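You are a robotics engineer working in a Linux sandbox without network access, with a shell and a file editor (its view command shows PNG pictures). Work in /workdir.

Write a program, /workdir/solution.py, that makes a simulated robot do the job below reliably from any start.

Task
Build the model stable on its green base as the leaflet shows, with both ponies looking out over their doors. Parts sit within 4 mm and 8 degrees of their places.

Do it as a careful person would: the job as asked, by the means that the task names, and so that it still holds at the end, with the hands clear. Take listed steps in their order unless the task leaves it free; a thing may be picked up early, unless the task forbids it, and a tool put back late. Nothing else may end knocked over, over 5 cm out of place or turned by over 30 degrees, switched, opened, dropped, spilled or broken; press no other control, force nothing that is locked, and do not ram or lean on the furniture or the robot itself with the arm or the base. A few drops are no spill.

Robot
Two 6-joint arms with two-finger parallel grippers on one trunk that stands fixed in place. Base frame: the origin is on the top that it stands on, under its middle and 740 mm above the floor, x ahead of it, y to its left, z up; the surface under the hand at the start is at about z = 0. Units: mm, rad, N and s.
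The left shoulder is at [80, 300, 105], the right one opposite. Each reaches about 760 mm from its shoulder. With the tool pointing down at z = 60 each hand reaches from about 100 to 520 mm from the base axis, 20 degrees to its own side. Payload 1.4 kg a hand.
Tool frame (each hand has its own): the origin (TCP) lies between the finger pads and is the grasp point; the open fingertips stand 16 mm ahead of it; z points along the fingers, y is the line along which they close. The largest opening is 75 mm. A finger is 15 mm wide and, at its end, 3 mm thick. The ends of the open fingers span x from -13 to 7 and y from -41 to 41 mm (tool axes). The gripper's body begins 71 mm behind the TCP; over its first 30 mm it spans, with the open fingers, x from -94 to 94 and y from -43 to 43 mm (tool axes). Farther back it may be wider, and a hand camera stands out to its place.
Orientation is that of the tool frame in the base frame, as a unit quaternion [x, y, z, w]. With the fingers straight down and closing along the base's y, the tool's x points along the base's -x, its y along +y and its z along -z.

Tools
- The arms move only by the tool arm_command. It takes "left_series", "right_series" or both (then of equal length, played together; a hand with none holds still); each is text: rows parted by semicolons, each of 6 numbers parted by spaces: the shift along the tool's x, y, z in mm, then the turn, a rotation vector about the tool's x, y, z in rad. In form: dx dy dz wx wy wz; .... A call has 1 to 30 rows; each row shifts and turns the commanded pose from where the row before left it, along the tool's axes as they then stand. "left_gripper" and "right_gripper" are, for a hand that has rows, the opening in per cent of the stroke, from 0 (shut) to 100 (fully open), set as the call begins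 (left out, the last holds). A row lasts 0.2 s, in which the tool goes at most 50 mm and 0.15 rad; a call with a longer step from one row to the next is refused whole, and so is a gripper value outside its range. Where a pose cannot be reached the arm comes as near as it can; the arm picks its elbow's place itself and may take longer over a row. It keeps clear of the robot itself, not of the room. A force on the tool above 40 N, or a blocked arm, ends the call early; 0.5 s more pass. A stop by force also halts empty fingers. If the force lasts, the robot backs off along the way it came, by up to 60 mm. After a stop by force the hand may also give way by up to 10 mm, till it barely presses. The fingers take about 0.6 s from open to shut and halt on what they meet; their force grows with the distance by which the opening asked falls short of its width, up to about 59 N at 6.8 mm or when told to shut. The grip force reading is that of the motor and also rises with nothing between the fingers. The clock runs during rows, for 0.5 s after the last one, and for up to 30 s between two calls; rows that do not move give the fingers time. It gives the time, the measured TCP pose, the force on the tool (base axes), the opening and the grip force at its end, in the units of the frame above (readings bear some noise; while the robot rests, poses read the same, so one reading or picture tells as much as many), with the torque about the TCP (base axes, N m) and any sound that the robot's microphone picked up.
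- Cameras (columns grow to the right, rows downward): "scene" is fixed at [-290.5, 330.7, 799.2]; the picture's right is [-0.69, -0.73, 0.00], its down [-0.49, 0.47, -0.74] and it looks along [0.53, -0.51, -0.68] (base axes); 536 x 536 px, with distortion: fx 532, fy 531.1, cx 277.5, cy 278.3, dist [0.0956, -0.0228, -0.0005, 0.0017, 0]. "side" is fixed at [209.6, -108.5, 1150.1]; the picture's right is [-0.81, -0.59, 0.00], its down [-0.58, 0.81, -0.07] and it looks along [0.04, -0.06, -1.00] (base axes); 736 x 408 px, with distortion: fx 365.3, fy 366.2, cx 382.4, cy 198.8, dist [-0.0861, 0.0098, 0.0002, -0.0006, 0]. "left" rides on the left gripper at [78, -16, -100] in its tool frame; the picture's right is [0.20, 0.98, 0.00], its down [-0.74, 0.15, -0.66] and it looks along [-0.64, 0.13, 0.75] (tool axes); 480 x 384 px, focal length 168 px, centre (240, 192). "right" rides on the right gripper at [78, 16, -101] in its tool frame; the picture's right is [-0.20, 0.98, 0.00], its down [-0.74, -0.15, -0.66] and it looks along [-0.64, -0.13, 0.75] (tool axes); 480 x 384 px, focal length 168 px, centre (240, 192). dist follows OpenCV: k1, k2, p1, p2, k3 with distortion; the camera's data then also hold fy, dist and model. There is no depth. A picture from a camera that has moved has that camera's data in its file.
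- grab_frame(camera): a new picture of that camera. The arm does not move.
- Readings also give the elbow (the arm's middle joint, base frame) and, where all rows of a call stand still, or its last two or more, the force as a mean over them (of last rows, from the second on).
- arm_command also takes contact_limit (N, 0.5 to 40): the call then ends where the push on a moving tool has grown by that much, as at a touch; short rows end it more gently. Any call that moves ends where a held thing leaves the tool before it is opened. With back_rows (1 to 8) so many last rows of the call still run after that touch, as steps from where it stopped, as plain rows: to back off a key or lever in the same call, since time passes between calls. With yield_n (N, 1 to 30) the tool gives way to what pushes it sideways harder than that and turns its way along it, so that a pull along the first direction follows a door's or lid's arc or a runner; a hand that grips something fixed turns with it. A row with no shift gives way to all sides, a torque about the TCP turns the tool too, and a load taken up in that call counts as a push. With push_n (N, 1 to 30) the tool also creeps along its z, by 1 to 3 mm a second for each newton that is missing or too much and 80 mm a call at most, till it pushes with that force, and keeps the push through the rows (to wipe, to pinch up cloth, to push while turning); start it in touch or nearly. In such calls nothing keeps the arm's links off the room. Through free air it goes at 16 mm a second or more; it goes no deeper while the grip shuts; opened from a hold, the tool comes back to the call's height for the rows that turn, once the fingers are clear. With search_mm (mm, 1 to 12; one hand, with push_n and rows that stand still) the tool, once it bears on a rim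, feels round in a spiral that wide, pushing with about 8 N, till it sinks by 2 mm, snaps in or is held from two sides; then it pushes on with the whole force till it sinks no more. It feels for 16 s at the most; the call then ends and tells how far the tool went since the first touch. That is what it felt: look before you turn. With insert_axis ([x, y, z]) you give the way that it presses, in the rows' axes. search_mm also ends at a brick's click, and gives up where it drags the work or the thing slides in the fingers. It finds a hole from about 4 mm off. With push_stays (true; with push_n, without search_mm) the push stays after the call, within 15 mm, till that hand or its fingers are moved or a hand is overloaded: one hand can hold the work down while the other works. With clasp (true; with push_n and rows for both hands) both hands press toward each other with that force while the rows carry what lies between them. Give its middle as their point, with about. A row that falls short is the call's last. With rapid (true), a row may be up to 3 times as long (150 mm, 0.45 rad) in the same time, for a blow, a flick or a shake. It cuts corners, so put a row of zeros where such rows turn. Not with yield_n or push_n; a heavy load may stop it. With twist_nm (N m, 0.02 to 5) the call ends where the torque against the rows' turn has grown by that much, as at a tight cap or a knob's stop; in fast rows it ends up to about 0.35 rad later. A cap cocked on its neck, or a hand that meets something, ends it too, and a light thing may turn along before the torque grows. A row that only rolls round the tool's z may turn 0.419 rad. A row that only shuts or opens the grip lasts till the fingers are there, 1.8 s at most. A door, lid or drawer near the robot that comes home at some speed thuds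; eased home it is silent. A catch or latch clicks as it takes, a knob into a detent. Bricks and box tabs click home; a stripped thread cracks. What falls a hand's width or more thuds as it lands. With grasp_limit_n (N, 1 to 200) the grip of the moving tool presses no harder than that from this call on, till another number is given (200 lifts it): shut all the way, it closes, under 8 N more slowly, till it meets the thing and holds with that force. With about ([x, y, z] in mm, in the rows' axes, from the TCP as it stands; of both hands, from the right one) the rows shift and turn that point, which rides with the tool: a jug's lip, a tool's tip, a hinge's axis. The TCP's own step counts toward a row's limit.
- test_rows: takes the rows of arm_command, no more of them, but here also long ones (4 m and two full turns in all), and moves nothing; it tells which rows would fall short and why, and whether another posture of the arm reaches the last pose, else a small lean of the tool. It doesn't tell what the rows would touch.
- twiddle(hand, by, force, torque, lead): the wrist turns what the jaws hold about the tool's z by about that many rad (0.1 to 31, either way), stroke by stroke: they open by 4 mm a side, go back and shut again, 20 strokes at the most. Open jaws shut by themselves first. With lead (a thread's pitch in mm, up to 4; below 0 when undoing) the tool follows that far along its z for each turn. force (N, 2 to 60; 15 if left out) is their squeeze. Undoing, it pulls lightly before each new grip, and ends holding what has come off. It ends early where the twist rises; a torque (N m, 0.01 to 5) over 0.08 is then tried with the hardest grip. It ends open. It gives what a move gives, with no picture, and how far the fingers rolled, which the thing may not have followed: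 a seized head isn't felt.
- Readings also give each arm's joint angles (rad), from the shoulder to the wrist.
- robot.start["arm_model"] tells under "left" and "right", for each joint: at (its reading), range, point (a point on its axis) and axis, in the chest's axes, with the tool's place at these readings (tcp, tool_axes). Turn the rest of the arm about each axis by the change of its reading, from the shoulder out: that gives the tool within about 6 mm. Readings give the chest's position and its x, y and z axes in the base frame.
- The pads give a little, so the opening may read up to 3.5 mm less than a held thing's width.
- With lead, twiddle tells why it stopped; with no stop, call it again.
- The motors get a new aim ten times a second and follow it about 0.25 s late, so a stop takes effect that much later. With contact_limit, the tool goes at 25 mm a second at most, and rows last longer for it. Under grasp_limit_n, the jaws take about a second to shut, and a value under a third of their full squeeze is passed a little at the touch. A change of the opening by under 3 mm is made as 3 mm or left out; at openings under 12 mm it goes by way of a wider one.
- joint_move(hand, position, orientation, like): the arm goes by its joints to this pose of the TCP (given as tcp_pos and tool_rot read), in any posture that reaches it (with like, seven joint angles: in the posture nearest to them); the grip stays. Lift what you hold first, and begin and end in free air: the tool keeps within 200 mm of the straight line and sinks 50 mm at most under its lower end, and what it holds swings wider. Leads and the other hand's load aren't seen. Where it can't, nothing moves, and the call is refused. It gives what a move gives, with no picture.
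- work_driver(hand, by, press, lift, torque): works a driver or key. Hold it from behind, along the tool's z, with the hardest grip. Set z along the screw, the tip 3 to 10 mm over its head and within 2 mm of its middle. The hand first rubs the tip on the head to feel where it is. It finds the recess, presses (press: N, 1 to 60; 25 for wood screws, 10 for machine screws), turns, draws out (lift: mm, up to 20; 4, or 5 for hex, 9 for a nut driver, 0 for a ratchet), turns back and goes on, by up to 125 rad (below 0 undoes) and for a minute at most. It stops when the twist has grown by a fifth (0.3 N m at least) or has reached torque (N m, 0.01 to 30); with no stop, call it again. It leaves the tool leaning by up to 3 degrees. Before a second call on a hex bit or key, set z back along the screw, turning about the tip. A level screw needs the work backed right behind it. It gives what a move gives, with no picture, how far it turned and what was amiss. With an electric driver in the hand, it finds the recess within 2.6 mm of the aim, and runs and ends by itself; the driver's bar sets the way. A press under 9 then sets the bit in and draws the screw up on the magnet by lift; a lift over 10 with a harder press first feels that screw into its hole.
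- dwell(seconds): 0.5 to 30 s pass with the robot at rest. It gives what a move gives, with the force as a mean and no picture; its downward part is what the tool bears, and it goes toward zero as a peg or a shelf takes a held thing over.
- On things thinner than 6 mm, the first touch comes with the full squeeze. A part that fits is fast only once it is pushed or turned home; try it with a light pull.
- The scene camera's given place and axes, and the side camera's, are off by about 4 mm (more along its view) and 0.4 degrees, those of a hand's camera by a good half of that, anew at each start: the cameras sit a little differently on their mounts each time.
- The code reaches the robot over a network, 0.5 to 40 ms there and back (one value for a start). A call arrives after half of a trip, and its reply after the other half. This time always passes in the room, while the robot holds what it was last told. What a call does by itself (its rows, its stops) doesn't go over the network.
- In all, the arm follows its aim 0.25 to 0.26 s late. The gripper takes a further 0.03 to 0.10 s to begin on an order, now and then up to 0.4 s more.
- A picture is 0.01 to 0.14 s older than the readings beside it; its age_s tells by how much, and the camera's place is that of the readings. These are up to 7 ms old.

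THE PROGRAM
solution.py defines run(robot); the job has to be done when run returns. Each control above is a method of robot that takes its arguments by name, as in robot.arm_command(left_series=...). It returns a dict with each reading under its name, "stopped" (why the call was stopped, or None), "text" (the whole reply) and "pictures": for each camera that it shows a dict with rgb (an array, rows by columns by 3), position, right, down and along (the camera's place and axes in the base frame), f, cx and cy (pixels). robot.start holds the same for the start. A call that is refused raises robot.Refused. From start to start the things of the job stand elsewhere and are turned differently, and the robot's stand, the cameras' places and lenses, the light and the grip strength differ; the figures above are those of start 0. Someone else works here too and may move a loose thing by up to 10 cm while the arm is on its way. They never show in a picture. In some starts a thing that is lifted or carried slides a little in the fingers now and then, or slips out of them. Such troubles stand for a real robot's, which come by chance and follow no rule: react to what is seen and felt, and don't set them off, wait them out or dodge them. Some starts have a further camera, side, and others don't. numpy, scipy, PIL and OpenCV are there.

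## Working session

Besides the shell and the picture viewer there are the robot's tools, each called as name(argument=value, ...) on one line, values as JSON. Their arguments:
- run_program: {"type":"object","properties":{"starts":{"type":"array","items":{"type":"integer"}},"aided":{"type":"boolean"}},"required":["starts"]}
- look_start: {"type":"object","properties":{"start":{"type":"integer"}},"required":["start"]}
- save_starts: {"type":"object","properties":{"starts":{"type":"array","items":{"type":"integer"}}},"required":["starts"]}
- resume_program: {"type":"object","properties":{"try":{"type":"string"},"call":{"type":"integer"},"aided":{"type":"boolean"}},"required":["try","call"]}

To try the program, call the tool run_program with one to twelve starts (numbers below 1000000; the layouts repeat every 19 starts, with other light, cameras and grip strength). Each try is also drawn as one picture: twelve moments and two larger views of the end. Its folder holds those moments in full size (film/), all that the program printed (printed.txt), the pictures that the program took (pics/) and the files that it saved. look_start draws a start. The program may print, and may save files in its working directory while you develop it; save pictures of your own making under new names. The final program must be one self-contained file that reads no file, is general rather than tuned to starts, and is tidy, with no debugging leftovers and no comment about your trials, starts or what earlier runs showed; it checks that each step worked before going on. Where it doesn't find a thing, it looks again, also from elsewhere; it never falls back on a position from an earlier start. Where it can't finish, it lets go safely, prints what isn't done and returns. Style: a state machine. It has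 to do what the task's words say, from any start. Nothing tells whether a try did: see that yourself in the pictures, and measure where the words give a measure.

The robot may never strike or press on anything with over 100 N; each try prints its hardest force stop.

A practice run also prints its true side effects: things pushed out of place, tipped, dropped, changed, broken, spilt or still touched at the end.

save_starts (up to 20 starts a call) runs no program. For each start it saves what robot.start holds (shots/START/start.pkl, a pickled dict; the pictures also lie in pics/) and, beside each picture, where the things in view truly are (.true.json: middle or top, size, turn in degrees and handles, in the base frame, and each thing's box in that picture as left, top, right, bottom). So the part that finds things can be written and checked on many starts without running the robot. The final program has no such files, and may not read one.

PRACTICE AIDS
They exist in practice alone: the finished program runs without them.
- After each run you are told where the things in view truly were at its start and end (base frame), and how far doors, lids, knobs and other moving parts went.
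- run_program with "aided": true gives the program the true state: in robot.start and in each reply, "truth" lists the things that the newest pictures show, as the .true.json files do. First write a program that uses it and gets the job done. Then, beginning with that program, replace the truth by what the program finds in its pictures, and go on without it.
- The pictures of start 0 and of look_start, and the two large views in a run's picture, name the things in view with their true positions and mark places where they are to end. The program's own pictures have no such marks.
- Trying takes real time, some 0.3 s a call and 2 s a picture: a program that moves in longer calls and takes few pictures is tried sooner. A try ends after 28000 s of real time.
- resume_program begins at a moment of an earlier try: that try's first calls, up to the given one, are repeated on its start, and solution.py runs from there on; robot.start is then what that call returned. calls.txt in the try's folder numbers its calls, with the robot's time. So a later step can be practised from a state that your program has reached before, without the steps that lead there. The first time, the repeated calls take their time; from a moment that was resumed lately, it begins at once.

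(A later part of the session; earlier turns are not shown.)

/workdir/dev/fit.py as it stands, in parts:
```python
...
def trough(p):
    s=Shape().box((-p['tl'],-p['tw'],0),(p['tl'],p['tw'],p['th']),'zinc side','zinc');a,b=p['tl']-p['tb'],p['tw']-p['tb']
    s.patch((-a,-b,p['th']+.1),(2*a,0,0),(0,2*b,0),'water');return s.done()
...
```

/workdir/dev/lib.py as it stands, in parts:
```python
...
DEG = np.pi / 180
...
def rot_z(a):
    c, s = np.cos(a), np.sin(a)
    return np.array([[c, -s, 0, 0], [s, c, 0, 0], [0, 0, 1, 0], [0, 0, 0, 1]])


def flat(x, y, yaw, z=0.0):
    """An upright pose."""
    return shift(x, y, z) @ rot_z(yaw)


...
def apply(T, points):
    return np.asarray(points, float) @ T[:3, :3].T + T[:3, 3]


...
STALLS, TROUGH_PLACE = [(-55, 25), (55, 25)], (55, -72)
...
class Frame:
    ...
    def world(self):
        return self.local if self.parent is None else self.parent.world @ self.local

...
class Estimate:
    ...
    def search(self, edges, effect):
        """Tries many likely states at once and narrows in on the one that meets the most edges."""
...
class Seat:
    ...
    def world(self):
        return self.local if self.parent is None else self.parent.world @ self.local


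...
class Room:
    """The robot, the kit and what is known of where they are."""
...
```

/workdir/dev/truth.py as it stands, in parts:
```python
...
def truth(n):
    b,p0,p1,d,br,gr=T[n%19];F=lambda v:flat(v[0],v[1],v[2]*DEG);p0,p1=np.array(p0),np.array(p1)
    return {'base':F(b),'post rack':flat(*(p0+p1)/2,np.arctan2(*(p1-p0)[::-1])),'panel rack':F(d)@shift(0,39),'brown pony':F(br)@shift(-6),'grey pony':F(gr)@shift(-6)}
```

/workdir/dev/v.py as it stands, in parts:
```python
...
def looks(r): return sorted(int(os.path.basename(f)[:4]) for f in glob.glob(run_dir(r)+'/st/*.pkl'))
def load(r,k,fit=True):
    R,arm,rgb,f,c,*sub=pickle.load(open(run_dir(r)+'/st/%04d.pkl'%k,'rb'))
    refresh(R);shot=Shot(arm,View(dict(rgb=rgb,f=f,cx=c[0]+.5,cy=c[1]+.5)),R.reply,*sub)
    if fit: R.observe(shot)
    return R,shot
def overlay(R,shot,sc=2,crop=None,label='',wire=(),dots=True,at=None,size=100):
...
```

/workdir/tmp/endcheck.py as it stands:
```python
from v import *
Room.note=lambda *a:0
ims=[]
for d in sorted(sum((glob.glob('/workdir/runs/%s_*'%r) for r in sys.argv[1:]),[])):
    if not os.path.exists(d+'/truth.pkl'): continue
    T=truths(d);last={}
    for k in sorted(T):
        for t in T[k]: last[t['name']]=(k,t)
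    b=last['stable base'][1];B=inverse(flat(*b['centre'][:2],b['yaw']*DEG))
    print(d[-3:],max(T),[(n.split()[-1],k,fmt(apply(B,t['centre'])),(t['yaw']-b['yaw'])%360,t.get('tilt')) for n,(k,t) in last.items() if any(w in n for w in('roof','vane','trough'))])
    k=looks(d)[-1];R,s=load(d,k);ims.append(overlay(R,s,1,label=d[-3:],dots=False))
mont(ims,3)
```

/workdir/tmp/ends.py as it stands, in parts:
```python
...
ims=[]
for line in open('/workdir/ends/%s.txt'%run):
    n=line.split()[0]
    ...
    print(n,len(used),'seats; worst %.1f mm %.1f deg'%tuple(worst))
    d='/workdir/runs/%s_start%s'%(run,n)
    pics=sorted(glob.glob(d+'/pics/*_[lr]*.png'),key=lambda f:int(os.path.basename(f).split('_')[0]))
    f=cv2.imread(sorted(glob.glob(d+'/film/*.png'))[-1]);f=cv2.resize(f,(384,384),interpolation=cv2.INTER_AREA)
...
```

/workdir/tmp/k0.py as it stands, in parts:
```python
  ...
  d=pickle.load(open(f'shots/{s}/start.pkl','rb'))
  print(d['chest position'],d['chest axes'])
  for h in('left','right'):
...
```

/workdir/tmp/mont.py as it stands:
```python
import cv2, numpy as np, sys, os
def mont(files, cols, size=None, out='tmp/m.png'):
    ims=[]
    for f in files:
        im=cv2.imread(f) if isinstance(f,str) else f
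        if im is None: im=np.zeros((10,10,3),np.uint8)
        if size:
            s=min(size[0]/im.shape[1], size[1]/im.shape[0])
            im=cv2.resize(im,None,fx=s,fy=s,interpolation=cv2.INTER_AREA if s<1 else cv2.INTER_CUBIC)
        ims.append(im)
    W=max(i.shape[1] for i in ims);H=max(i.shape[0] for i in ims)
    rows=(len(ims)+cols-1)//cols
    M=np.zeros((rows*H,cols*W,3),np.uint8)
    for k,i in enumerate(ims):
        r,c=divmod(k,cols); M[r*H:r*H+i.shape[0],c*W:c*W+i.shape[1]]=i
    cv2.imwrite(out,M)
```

View /workdir/tmp/e0.png

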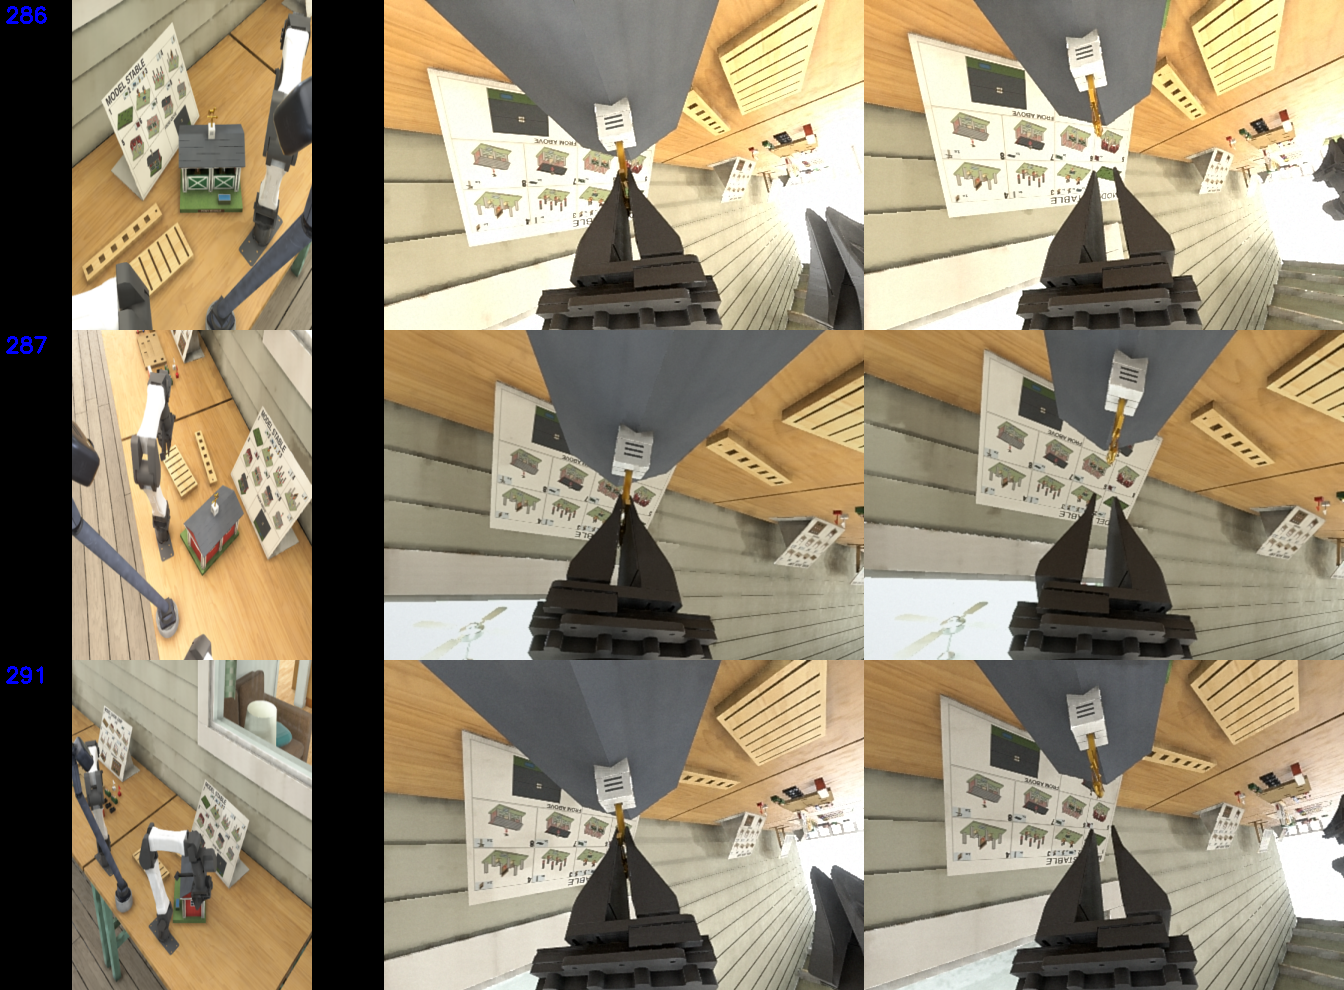

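View /workdir/tmp/e1.png

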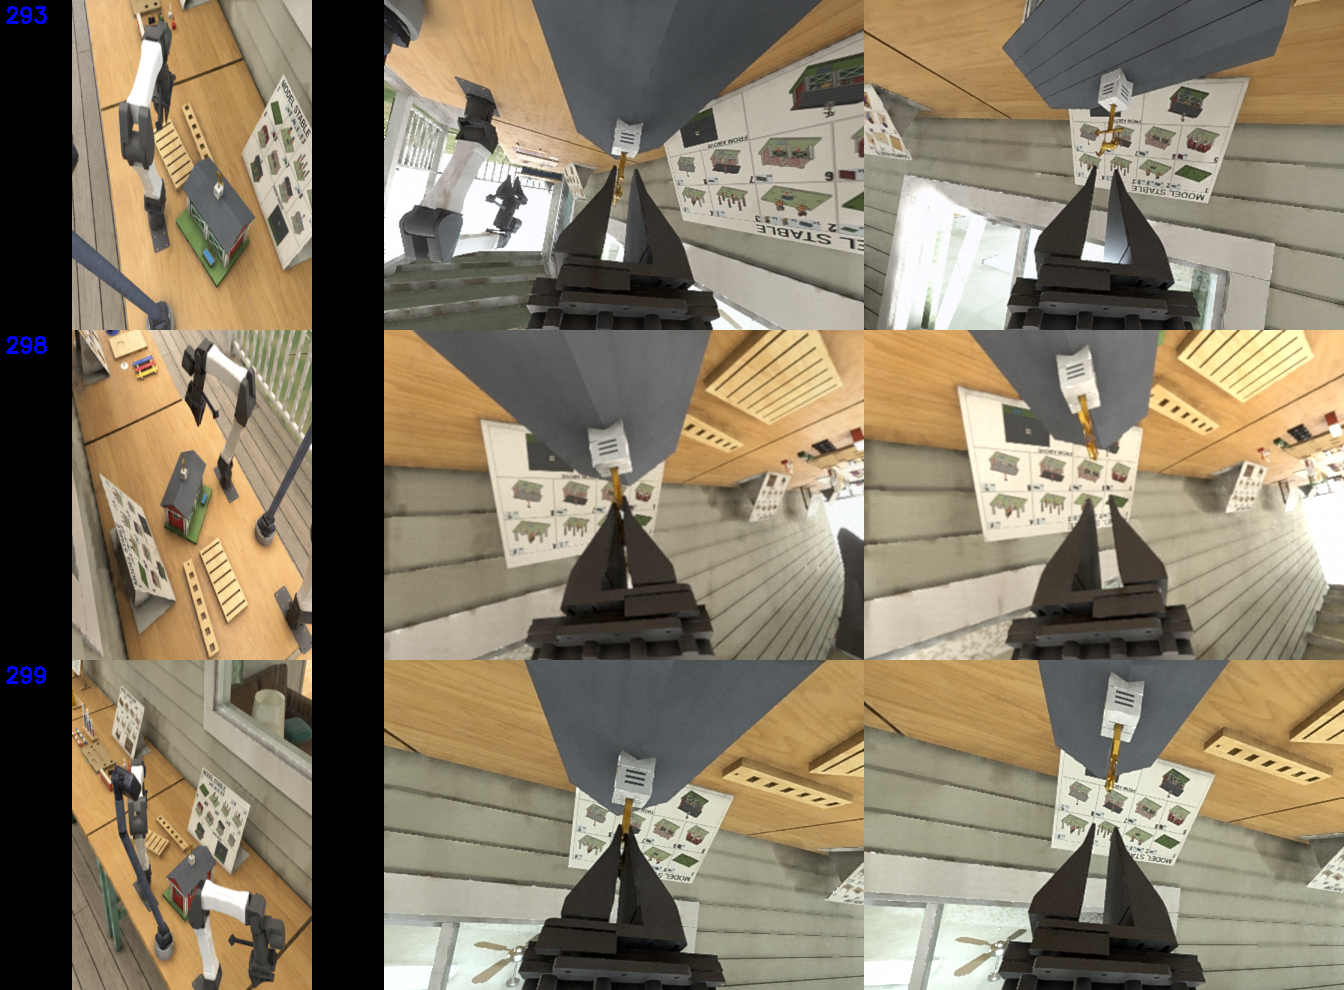

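```bash
cd /workdir && ./r tmp/endcheck.py 036 037 2>&1 | cut -c1-330; cat > tmp/trough.py <<'E'
# last hand picture in which the trough's place is in clear view, by the true end pose of the base
from v import *
import re,json
run=sys.argv[1];ims=[]
for line in open('/workdir/ends/%s.txt'%run):
    n=line.split()[0]
    m=re.search(r'stable base middle (\[[^\]]*\]), turned (-?[\d.]+)',line);B=flat(*eval(m[1])[:2],float(m[2])*DEG)
    P=apply(B,(*TROUGH_PLACE,20));d='/workdir/runs/%s_start%s'%(run,n)
    pics=sorted(glob.glob(d+'/pics/*_[lr]*.png'),key=lambda f:int(os.path.basename(f).split('_')[0]))
    got=[]
    for p in pics[::-1]:
        j=json.load(open(p[:-3]+'json'));q=np.array([j['right'],j['down'],j['along']])@(P-j['position'])
        if not 60<q[2]<260: continue
        u,v=q[:2]/q[2]*j['f']+(240,192)
        if not(45<u<435 and 35<v<200): continue
        im=cv2.imread(p);x,y=int(np.clip(u-55,0,370)),int(np.clip(v-55,0,274));c=im[y:y+110,x:x+110]
        b=c.astype(int);blue=((b[...,0]>b[...,2]*1.35+8)).sum()
        if blue>250:
            c=cv2.resize(c,None,fx=2,fy=2,interpolation=cv2.INTER_CUBIC);cv2.putText(c,n+' '+os.path.basename(p)[:-4]+'/'+os.path.basename(pics[-1]).split('_')[0],(3,15),0,.45,(0,0,255),1);ims.append(c);break
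mont(ims,6)
E
./r tmp/trough.py 038
```

```text
232 870 []
234 1058 []
235 1000 []
238 928 []
240 962 []
242 973 []
266 967 []
269 1082 []
271 849 []
275 877 []
277 1048 []
```

View /workdir/tmp/m.png

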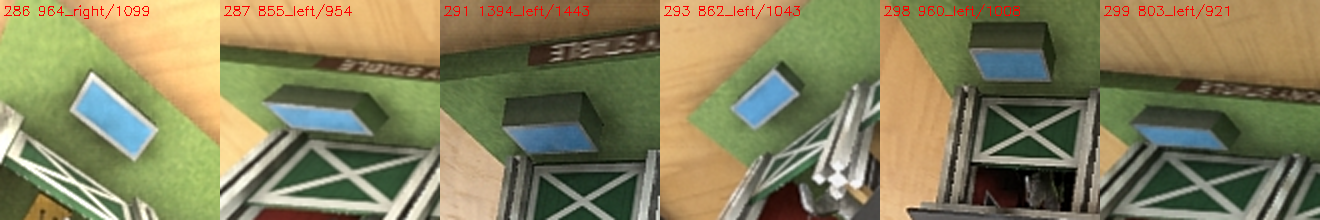

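```bash
cd /workdir && grep -n "def sits_well" -A32 src/80_handling.py; grep -n "def vane_shape" -A22 src/20_shapes.py; for d in runs/036_* runs/037_*; do [ -f $d/log.txt ] && (echo -n "$d: "; grep -i "sits" $d/log.txt | tail -1 | cut -c1-200); done
```

```text
154:def sits_well(arm, thing):
155-    """Looks whether a thing sits in its seat, with any posts upright beside it. Unless the first picture shows
156-    that, it looks from elsewhere; so it does with a panel, which the hand's camera sees edge on."""
157-    room, seat, doubt = arm.room, thing.seat, False
158-    leans, posts = np.multiply(thing.kind.leans, not room.in_place(thing)), list(map(room.occupant, seat.between))
159-    elsewhere = itertools.islice(arm.viewpoints(apply(seat.world, thing.shape.corners.mean(0))), 2)
160-    for viewpoint in itertools.chain([None] * (not posts), elsewhere):
161-        if viewpoint is not None:
162-            with contextlib.suppress(NoWay):
163-                arm.travel(viewpoint)
164-        room.settle()
165-        room.estimate.put(thing, seat.parent, seat.local, (1, 1, 1, 0.02, 0.02, 0.02))
166-        shot = room.shoot(arm, thing, 1)
167-        room.observe(shot)
168-        room.track(shot, thing, np.diag([1, 1, 3 + thing.kind.drop / 3, *leans, 0]))
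169-        room.refit(shot, thing, thing.root((2, 2, 3, 0.05, 0.05, 0.05)))
170-        room.note("left", thing, inverse(seat.world) @ thing.world, *shot.outline(thing), *(shot.outline(post) for post in posts))
171-        distance, angle = apart(seat.world, thing.world)
172-        if distance > 3 or angle > 6 * DEG + norm(leans) or any(map(shot.belies, [thing, *posts])):
173-            doubt = True
174-        elif shot.fitted and shot.outline(thing)[1] > 6:
175-            room.settle()
176-            return True
177-    return not doubt
178-
179-
180-class Insertion:
181-    """Sets the held thing into a seat. It is tipped so that one corner dips in first; that corner is brought to
182-    the seat's corner, and from there the rest of the foot follows. A hand's own camera tells poorly how far off
183-    the thing is, so the other hand watches from the side where the fit is high up or has failed once."""
184-    HOVER, PUSH, ATTEMPTS = 5.0, 0.6, 5
185-    SLIP = (4, 0.4, 4, 0.01, 0.08, 0.005)
186-
203:def vane_shape():
204-    """A stem with a round end under an arrow that points along x, with a horse on it."""
205-    ring = np.array([(np.sin(a), np.cos(a)) for a in np.arange(6) * np.pi / 3])
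206-    end = list(itertools.product((-1.4, 1.4), (-1.6, 1.6), [0.5]))
207-    shape = Shape().hull(end + [(x, y, z) for x, y in (3.2, 3) * ring for z in (2.7, 46.5)], "gold")
208-    shape.hull([(x, y, 48 + z) for z, y in 1.7 * ring for x in (-18, 15.5)], "gold")
209-    shape.hull([(15.5, y, 48 + z) for z, y in 4.5 * ring] + [(23, 0, 48)], "gold")
210-    shape.box((-15, -3, 51), (9, 3, 69), "unknown", solid=False)
211-    shape.box((4, -1.5, 69), (16, 1.5, 77), "unknown", solid=False)
212-    shape.solid((-3, -3, 0), (3, 3, 46)).solid((-18, -3, 46), (16, 3, 77)).solid((15, -4, 44), (23, 4, 52))
213-    return shape.done("gold")
214-
215-
216-# Cuts through a finger: z, x of the camera's side, x of the back, y of the inner face and of the outer.
217-FINGER = np.array([(16, 4.8, -4.3, 0, 3), (3, 5.4, -17.5, 0, 5), (-11.5, 5.4, -29.5, 0.7, 7.5),
218-                   (-44.8, 5.7, -60.4, 2.9, 21.3), (-52.3, 5.7, -74, 2.9, 24.3)])
219-
220-
221-def finger_shape(sign):
222-    cuts = [np.array([(front, inner, z), (front, outer, z), (back, min(outer, 8), z), (back, inner, z)])[::sign]
223-            * (1, sign, 1) for z, front, back, inner, outer in FINGER]
224-    shape = Shape()
225-    shape.polygon(cuts[0], "finger")
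runs/036_start232: runs/036_start234: runs/036_start235: runs/036_start238: runs/036_start240: runs/036_start242: runs/037_start266: runs/037_start269: runs/037_start271: runs/037_start275: runs/037_start277: 
```

```bash
cd /workdir && for d in runs/036_* runs/037_*; do [ -f $d/log.txt ] && (echo -n "${d: -3}: "; grep "left vane" $d/log.txt | tail -1 | cut -c1-200); done
cat > tmp/vz.py <<'E'
from v import *
ims=[]
for d in sorted(glob.glob('/workdir/runs/03[67]_*')):
    if not os.path.exists(d+'/truth.pkl'): continue
    Room.note=lambda *a:0
    k=looks(d)[-1];R,s=load(d,k)
    seat=R.vane.seat
    class F: pass
    fs=[]
    for a in (0,):
        f=F();f.world=seat.world@rot_z(a*DEG);f.shape=R.vane.shape;fs.append(f)
    at=apply(seat.world,(0,0,45))
    ims.append(np.hstack([overlay(R,s,4,at=at,size=(40,80),dots=False,label=d[-3:]),overlay(R,s,4,at=at,size=(40,80),dots=False,wire=fs)]))
mont(ims,4)
E
./r tmp/vz.py
```

```text
232: 870 left vane [-0.4 0.2 -0.4 0.1 -0.6 0.0] 30 25
234: 1058 left vane [0.1 0.4 -0.1 -0.3 0.1 -0.2] 20 13
235: 1000 left vane [-0.3 0.3 -0.0 -0.3 -0.3 0.0] 12 9
238: 928 left vane [-0.2 0.4 -1.1 -0.7 -0.0 -0.1] 25 23
240: 962 left vane [-0.4 -0.2 -0.3 -0.4 -0.4 -0.0] 25 18
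242: 973 left vane [0.2 -0.1 -0.1 -0.3 0.2 -0.1] 26 19
266: 967 left vane [0.3 -0.6 -0.1 1.0 0.5 0.0] 21 14
269: 1082 left vane [-0.2 0.2 0.3 -0.1 -0.3 -0.1] 26 20
271: 849 left vane [-0.0 -0.2 -0.5 -0.1 -0.5 0.1] 22 20
275: 877 left vane [0.4 -0.0 -0.6 0.4 0.6 -0.1] 33 20
277: 1048 left vane [-0.0 -0.2 0.0 -0.4 0.0 0.1] 26 16
```

View /workdir/tmp/m.png

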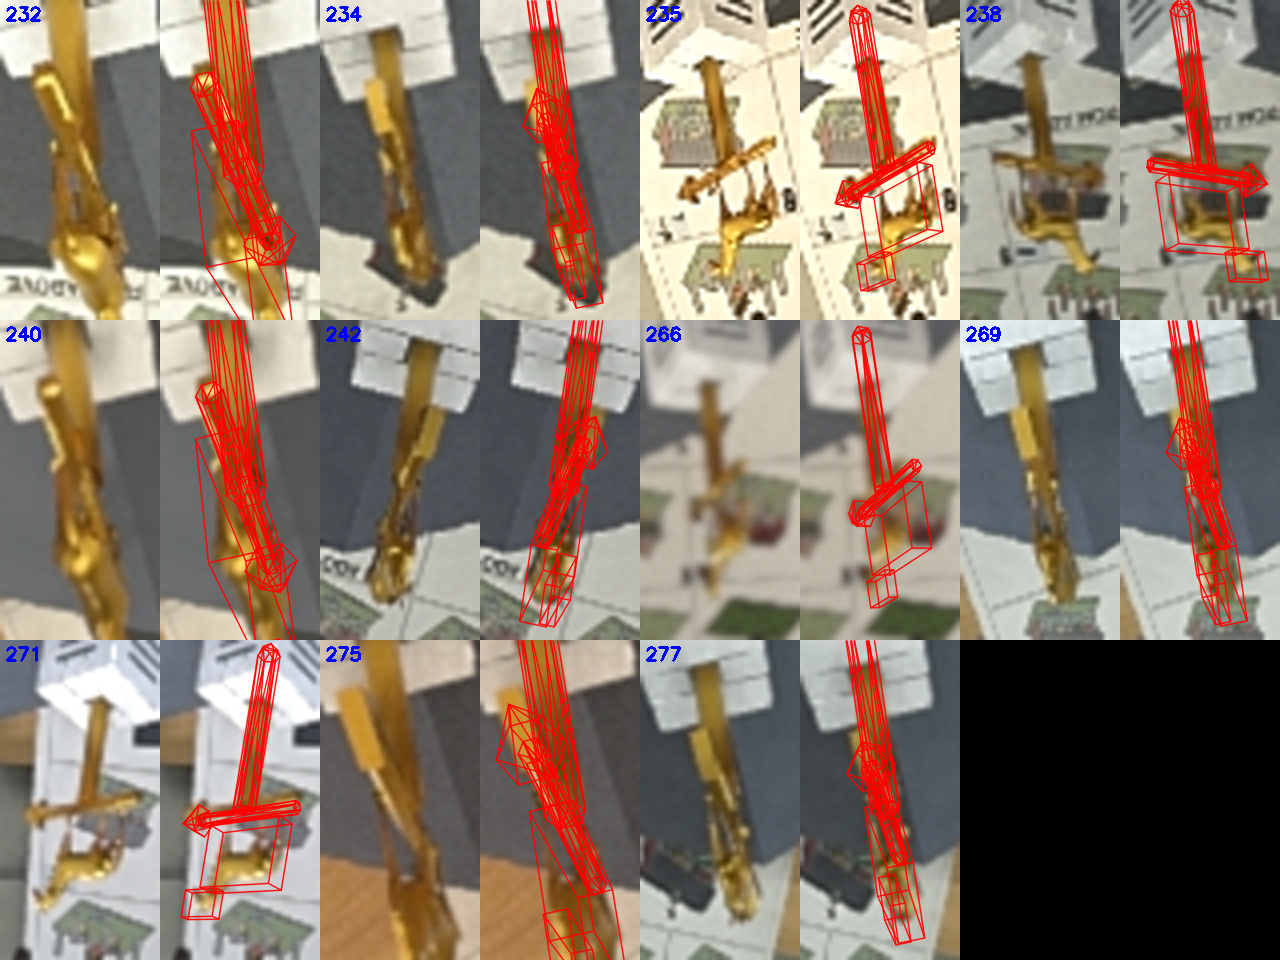

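run_program(starts=[301,302,303,304,307,308])

```text
start 301: the program ran to its end; ended at 1611 s after 958 calls; force stops 0; side effects: none; picture: runs/039_start301/film.png
truly, at the start (base frame, mm): stable base middle [353.0, -239.0, 8.0], turned -180.0 degrees; grooved post middle [397.0, 190.0, 64.0], turned -81.0 degrees; grooved post middle [404.0, 142.0, 64.0], turned -81.0 degrees; grooved post middle [412.0, 95.0, 64.0], turned -81.0 degrees; grooved post middle [420.0, 48.0, 64.0], turned -81.0 degrees; grooved post middle [428.0, 0.0, 64.0], turned -81.0 degrees; grooved post middle [436.0, -47.0, 64.0], turned -81.0 degrees; red wall middle [280.0, 156.0, 55.0], turned -9.0 degrees; red wall middle [274.0, 118.0, 55.0], turned -9.0 degrees; red wall middle [268.0, 79.0, 55.0], turned -9.0 degrees; red wall middle [262.0, 41.0, 55.0], turned -9.0 degrees; stall divider middle [256.0, 2.0, 55.0], turned -9.0 degrees; green half door middle [250.0, -37.0, 33.0], turned -9.0 degrees; green half door middle [244.0, -75.0, 33.0], turned -9.0 degrees; brown pony middle [221.0, -482.0, 39.0], turned -89.0 degrees; grey pony middle [162.0, -343.0, 39.0], turned 91.0 degrees
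truly, at the end (base frame, mm): stable base middle [365.0, -299.0, 8.0], turned 131.0 degrees; grooved post middle [232.0, -268.0, 63.0], turned 131.0 degrees; grooved post middle [305.0, -351.0, 63.0], turned -139.0 degrees; grooved post middle [316.0, -196.0, 63.0], turned -139.0 degrees; grooved post middle [388.0, -279.0, 63.0], turned -139.0 degrees; grooved post middle [377.0, -434.0, 63.0], turned 131.0 degrees; grooved post middle [460.0, -362.0, 63.0], turned 131.0 degrees; red wall middle [269.0, -310.0, 66.0], turned -49.0 degrees; red wall middle [275.0, -232.0, 66.0], turned 41.0 degrees; red wall middle [340.0, -393.0, 66.0], turned -49.0 degrees; red wall middle [419.0, -398.0, 66.0], turned 41.0 degrees; stall divider middle [346.0, -315.0, 66.0], turned 41.0 degrees; green half door middle [351.0, -238.0, 44.0], turned -49.0 degrees; green half door middle [424.0, -321.0, 44.0], turned -49.0 degrees; brown pony middle [386.0, -353.0, 51.0], turned 41.0 degrees; grey pony middle [314.0, -271.0, 51.0], turned 41.0 degrees
The stable is built.

start 302: the program ran to its end; ended at 264 s after 69 calls; force stops 0; side effects: none; picture: runs/039_start302/film.png
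truly, at the start (base frame, mm): stable base middle [309.0, 169.0, 8.0], turned -170.0 degrees; grooved post middle [405.0, 681.0, 64.0], turned -84.0 degrees; grooved post middle [410.0, 633.0, 64.0], turned -84.0 degrees; grooved post middle [415.0, 585.0, 64.0], turned -84.0 degrees; grooved post middle [420.0, 537.0, 64.0], turned -84.0 degrees; grooved post middle [425.0, 490.0, 64.0], turned -84.0 degrees; grooved post middle [430.0, 442.0, 64.0], turned -84.0 degrees; red wall middle [163.0, 624.0, 55.0], turned 17.0 degrees; red wall middle [174.0, 587.0, 55.0], turned 17.0 degrees; red wall middle [186.0, 549.0, 55.0], turned 17.0 degrees; red wall middle [197.0, 512.0, 55.0], turned 17.0 degrees; stall divider middle [208.0, 475.0, 55.0], turned 17.0 degrees; green half door middle [220.0, 437.0, 33.0], turned 17.0 degrees; green half door middle [231.0, 400.0, 33.0], turned 17.0 degrees; brown pony middle [170.0, -11.0, 39.0], turned -12.0 degrees; grey pony middle [102.0, 85.0, 39.0], turned -83.0 degrees
truly, at the end (base frame, mm): stable base middle [309.0, 169.0, 8.0], turned -170.0 degrees; grooved post middle [405.0, 681.0, 64.0], turned -84.0 degrees; grooved post middle [410.0, 633.0, 64.0], turned -84.0 degrees; grooved post middle [415.0, 585.0, 64.0], turned -84.0 degrees; grooved post middle [420.0, 537.0, 64.0], turned -84.0 degrees; grooved post middle [425.0, 490.0, 64.0], turned -84.0 degrees; grooved post middle [430.0, 442.0, 64.0], turned -84.0 degrees; red wall middle [163.0, 624.0, 55.0], turned 17.0 degrees; red wall middle [174.0, 587.0, 55.0], turned 17.0 degrees; red wall middle [186.0, 549.0, 55.0], turned 17.0 degrees; red wall middle [197.0, 512.0, 55.0], turned 17.0 degrees; stall divider middle [208.0, 475.0, 55.0], turned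 17.0 degrees; green half door middle [220.0, 437.0, 33.0], turned 17.0 degrees; green half door middle [231.0, 400.0, 33.0], turned 17.0 degrees; brown pony middle [170.0, -11.0, 39.0], turned -12.0 degrees; grey pony middle [102.0, 85.0, 39.0], turned -83.0 degrees
Not in place: trough, brown pony, grey pony, post, post, post, post, post, post, divider, wall, wall, wall, wall, door, door, roof, vane (no hand can bring the trough to its place).

start 303: the program ran to its end; ended at 1626 s after 982 calls; force stops 0; side effects: none; picture: runs/039_start303/film.png
truly, at the start (base frame, mm): stable base middle [292.0, 186.0, 8.0], turned 179.0 degrees; grooved post middle [313.0, 700.0, 64.0], turned -80.0 degrees; grooved post middle [322.0, 653.0, 64.0], turned -80.0 degrees; grooved post middle [330.0, 606.0, 64.0], turned -80.0 degrees; grooved post middle [339.0, 559.0, 64.0], turned -80.0 degrees; grooved post middle [348.0, 511.0, 64.0], turned -80.0 degrees; grooved post middle [356.0, 464.0, 64.0], turned -80.0 degrees; red wall middle [97.0, 632.0, 55.0], turned 21.0 degrees; red wall middle [111.0, 596.0, 55.0], turned 21.0 degrees; red wall middle [125.0, 559.0, 55.0], turned 21.0 degrees; red wall middle [139.0, 523.0, 55.0], turned 21.0 degrees; stall divider middle [152.0, 486.0, 55.0], turned 21.0 degrees; green half door middle [166.0, 450.0, 33.0], turned 21.0 degrees; green half door middle [180.0, 413.0, 33.0], turned 21.0 degrees; brown pony middle [138.0, -6.0, 39.0], turned 146.0 degrees; grey pony middle [140.0, -212.0, 39.0], turned -120.0 degrees
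truly, at the end (base frame, mm): stable base middle [261.0, 129.0, 8.0], turned 178.0 degrees; grooved post middle [152.0, 163.0, 63.0], turned 178.0 degrees; grooved post middle [263.0, 160.0, 63.0], turned 178.0 degrees; grooved post middle [149.0, 53.0, 63.0], turned 88.0 degrees; grooved post middle [259.0, 50.0, 63.0], turned 178.0 degrees; grooved post middle [373.0, 156.0, 63.0], turned 178.0 degrees; grooved post middle [369.0, 46.0, 63.0], turned 178.0 degrees; red wall middle [151.0, 108.0, 66.0], turned -91.0 degrees; green half door middle [208.0, 161.0, 44.0], turned -2.0 degrees; green half door middle [318.0, 158.0, 44.0], turned -2.0 degrees; brown pony middle [316.0, 108.0, 51.0], turned 88.0 degrees; grey pony middle [206.0, 111.0, 51.0], turned 88.0 degrees; toy trough middle [208.0, 203.0, 22.0], turned -2.0 degrees; stable roof middle [261.0, 104.0, 151.0], turned 178.0 degrees; weather vane middle [261.0, 104.0, 207.0], turned 178.0 degrees; panel rack middle [139.0, 522.0, 10.0], turned -69.0 degrees
The stable is built.

start 304: the program ran to its end; ended at 1494 s after 889 calls; force stops 0; side effects: none; picture: runs/039_start304/film.png
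truly, at the start (base frame, mm): stable base middle [253.0, -212.0, 8.0], turned 2.0 degrees; grooved post middle [440.0, 147.0, 64.0], turned -87.0 degrees; grooved post middle [443.0, 100.0, 64.0], turned -87.0 degrees; grooved post middle [446.0, 52.0, 64.0], turned -87.0 degrees; grooved post middle [448.0, 4.0, 64.0], turned -87.0 degrees; grooved post middle [451.0, -44.0, 64.0], turned -87.0 degrees; grooved post middle [454.0, -92.0, 64.0], turned -87.0 degrees; red wall middle [263.0, 182.0, 55.0], turned -9.0 degrees; red wall middle [257.0, 143.0, 55.0], turned -9.0 degrees; red wall middle [250.0, 105.0, 55.0], turned -9.0 degrees; red wall middle [244.0, 66.0, 55.0], turned -9.0 degrees; stall divider middle [238.0, 28.0, 55.0], turned -9.0 degrees; green half door middle [231.0, -11.0, 33.0], turned -9.0 degrees; green half door middle [225.0, -49.0, 33.0], turned -9.0 degrees; brown pony middle [75.0, -598.0, 39.0], turned 6.0 degrees; grey pony middle [120.0, -403.0, 39.0], turned 29.0 degrees
truly, at the end (base frame, mm): stable base middle [297.0, -229.0, 8.0], turned -21.0 degrees; grooved post middle [184.0, -218.0, 63.0], turned 159.0 degrees; grooved post middle [287.0, -257.0, 63.0], turned -110.0 degrees; grooved post middle [223.0, -115.0, 63.0], turned -111.0 degrees; grooved post middle [326.0, -154.0, 63.0], turned 159.0 degrees; grooved post middle [390.0, -296.0, 63.0], turned 160.0 degrees; grooved post middle [428.0, -193.0, 63.0], turned 159.0 degrees; red wall middle [203.0, -166.0, 66.0], turned -111.0 degrees; red wall middle [274.0, -135.0, 66.0], turned -21.0 degrees; red wall middle [377.0, -173.0, 66.0], turned -20.0 degrees; red wall middle [410.0, -244.0, 66.0], turned 69.0 degrees; stall divider middle [306.0, -205.0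, 66.0], turned 69.0 degrees; green half door middle [235.0, -237.0, 44.0], turned -21.0 degrees; green half door middle [338.0, -276.0, 44.0], turned -20.0 degrees; brown pony middle [253.0, -191.0, 51.0], turned -111.0 degrees; grey pony middle [356.0, -230.0, 51.0], turned -111.0 degrees
The stable is built.

start 307: the program ran to its end; ended at 2019 s after 1328 calls; force stops 1, the hardest at 44 N; side effects: none; picture: runs/039_start307/film.png
truly, at the start (base frame, mm): stable base middle [360.0, -158.0, 8.0], turned 177.0 degrees; grooved post middle [474.0, 296.0, 64.0], turned -100.0 degrees; grooved post middle [465.0, 249.0, 64.0], turned -100.0 degrees; grooved post middle [457.0, 202.0, 64.0], turned -100.0 degrees; grooved post middle [448.0, 155.0, 64.0], turned -100.0 degrees; grooved post middle [440.0, 107.0, 64.0], turned -100.0 degrees; grooved post middle [431.0, 60.0, 64.0], turned -100.0 degrees; red wall middle [277.0, 276.0, 55.0], turned -16.0 degrees; red wall middle [266.0, 238.0, 55.0], turned -16.0 degrees; red wall middle [254.0, 201.0, 55.0], turned -16.0 degrees; red wall middle [243.0, 163.0, 55.0], turned -16.0 degrees; stall divider middle [232.0, 126.0, 55.0], turned -16.0 degrees; green half door middle [221.0, 89.0, 33.0], turned -16.0 degrees; green half door middle [210.0, 51.0, 33.0], turned -16.0 degrees; brown pony middle [321.0, -427.0, 39.0], turned -6.0 degrees; grey pony middle [193.0, -544.0, 39.0], turned -74.0 degrees
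truly, at the end (base frame, mm): stable base middle [310.0, -143.0, 8.0], turned 163.0 degrees; grooved post middle [181.0, -189.0, 63.0], turned 163.0 degrees; grooved post middle [287.0, -220.0, 63.0], turned 164.0 degrees; grooved post middle [213.0, -83.0, 63.0], turned -17.0 degrees; grooved post middle [319.0, -114.0, 63.0], turned -107.0 degrees; grooved post middle [393.0, -251.0, 63.0], turned -107.0 degrees; grooved post middle [424.0, -146.0, 63.0], turned 163.0 degrees; red wall middle [234.0, -204.0, 66.0], turned -16.0 degrees; red wall middle [198.0, -135.0, 66.0], turned -107.0 degrees; red wall middle [341.0, -236.0, 66.0], turned -16.0 degrees; red wall middle [409.0, -198.0, 66.0], turned 73.0 degrees; stall divider middle [303.0, -167.0, 66.0], turned 73.0 degrees; green half door middle [266.0, -99.0, 44.0], turned -16.0 degrees; green half door middle [372.0, -130.0, 44.0], turned -17.0 degrees; grey pony middle [252.0, -146.0, 51.0], turned 73.0 degrees; toy trough middle [278.0, -59.0, 22.0], turned 163.0 degrees
The stable is built.

start 308: the program ran to its end; ended at 1795 s after 1010 calls; force stops 0; side effects: none; picture: runs/039_start308/film.png
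truly, at the start (base frame, mm): stable base middle [282.0, -316.0, 8.0], turned 13.0 degrees; grooved post middle [377.0, 129.0, 64.0], turned -91.0 degrees; grooved post middle [376.0, 81.0, 64.0], turned -91.0 degrees; grooved post middle [375.0, 33.0, 64.0], turned -91.0 degrees; grooved post middle [375.0, -15.0, 64.0], turned -91.0 degrees; grooved post middle [374.0, -63.0, 64.0], turned -91.0 degrees; grooved post middle [373.0, -111.0, 64.0], turned -91.0 degrees; red wall middle [176.0, 81.0, 55.0], turned 22.0 degrees; red wall middle [190.0, 45.0, 55.0], turned 22.0 degrees; red wall middle [205.0, 9.0, 55.0], turned 22.0 degrees; red wall middle [220.0, -27.0, 55.0], turned 22.0 degrees; stall divider middle [234.0, -63.0, 55.0], turned 22.0 degrees; green half door middle [249.0, -99.0, 33.0], turned 22.0 degrees; green half door middle [264.0, -135.0, 33.0], turned 22.0 degrees; brown pony middle [128.0, -533.0, 39.0], turned -57.0 degrees; grey pony middle [189.0, -669.0, 39.0], turned -105.0 degrees
truly, at the end (base frame, mm): stable base middle [351.0, -358.0, 8.0], turned 41.0 degrees; grooved post middle [216.0, -370.0, 63.0], turned -139.0 degrees; grooved post middle [299.0, -298.0, 63.0], turned -139.0 degrees; grooved post middle [288.0, -453.0, 63.0], turned 131.0 degrees; grooved post middle [371.0, -380.0, 63.0], turned 132.0 degrees; grooved post middle [381.0, -225.0, 63.0], turned -139.0 degrees; grooved post middle [454.0, -308.0, 63.0], turned -140.0 degrees; red wall middle [257.0, -334.0, 66.0], turned 41.0 degrees; red wall middle [252.0, -412.0, 66.0], turned -48.0 degrees; red wall middle [341.0, -261.0, 66.0], turned 41.0 degrees; red wall middle [418.0, -267.0, 66.0], turned -48.0 degrees; stall divider middle [335.0, -340.0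, 66.0], turned -49.0 degrees; green half door middle [452.0, -358.0, 35.0], turned 36.0 degrees; green half door middle [413.0, -344.0, 44.0], turned 41.0 degrees; brown pony middle [297.0, -380.0, 51.0], turned -49.0 degrees; grey pony middle [380.0, -307.0, 51.0], turned -49.0 degrees
Not in place: door, roof, vane (not found: door).
```

```bash
cd /workdir
cat runs/039_start302/printed.txt | cut -c1-300; cat runs/039_start307/printed.txt | cut -c1-300; cat runs/039_start302/calls.txt | awk '{printf "%s %s %s; ", $1,$2,$4}'; ls runs/039_start302/pics | grep png | tr '\n' ' '
```

```text
Not in place: trough, brown pony, grey pony, post, post, post, post, post, post, divider, wall, wall, wall, wall, door, door, roof, vane (no hand can bring the trough to its place).
The stable is built.
1 5.0 arm_command; 2 6.5 arm_command; 3 9.1 arm_command; 4 10.6 arm_command; 5 14.2 arm_command; 6 20.1 arm_command; 7 20.1 grab_frame; 8 22.9 arm_command; 9 22.9 grab_frame; 10 25.7 arm_command; 11 25.7 grab_frame; 12 28.5 arm_command; 13 28.5 grab_frame; 14 34.1 arm_command; 15 34.1 grab_frame; 16 37.2 arm_command; 17 37.3 grab_frame; 18 40.4 arm_command; 19 40.5 grab_frame; 20 42.2 arm_command; 21 47.6 arm_command; 22 47.6 grab_frame; 23 50.3 arm_command; 24 50.4 grab_frame; 25 53.1 arm_command; 26 53.1 grab_frame; 27 55.9 arm_command; 28 55.9 grab_frame; 29 61.5 arm_command; 30 61.5 grab_frame; 31 64.8 arm_command; 32 64.8 grab_frame; 33 68.0 arm_command; 34 68.0 grab_frame; 35 69.7 arm_command; 36 104.5 arm_command; 37 104.5 grab_frame; 38 139.2 arm_command; 39 146.1 arm_command; 40 148.5 arm_command; 41 148.5 grab_frame; 42 155.5 arm_command; 43 157.9 arm_command; 44 159.2 arm_command; 45 165.9 arm_command; 46 168.5 arm_command; 47 168.5 grab_frame; 48 175.5 arm_command; 49 178.0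 arm_command; 50 185.2 arm_command; 51 187.3 arm_command; 52 187.3 grab_frame; 53 191.5 arm_command; 54 191.5 grab_frame; 55 194.4 arm_command; 56 194.5 grab_frame; 57 207.9 arm_command; 58 208.0 grab_frame; 59 215.7 arm_command; 60 215.7 grab_frame; 61 223.2 arm_command; 62 223.2 grab_frame; 63 232.7 arm_command; 64 232.7 grab_frame; 65 242.9 arm_command; 66 242.9 grab_frame; 67 250.5 arm_command; 68 250.6 grab_frame; 69 264.0 arm_command; 000_left.png 000_right.png 000_scene.png 000_side.png 010_left.png 012_left.png 015_left.png 017_left.png 020_left.png 022_left.png 025_left.png 029_right.png 031_right.png 034_right.png 036_right.png 039_right.png 041_right.png 044_right.png 048_left.png 054_right.png 062_left.png 068_right.png 071_right.png 073_right.png 076_right.png 078_right.png 081_right.png 083_right.png 086_right.png 088_right.png 
```

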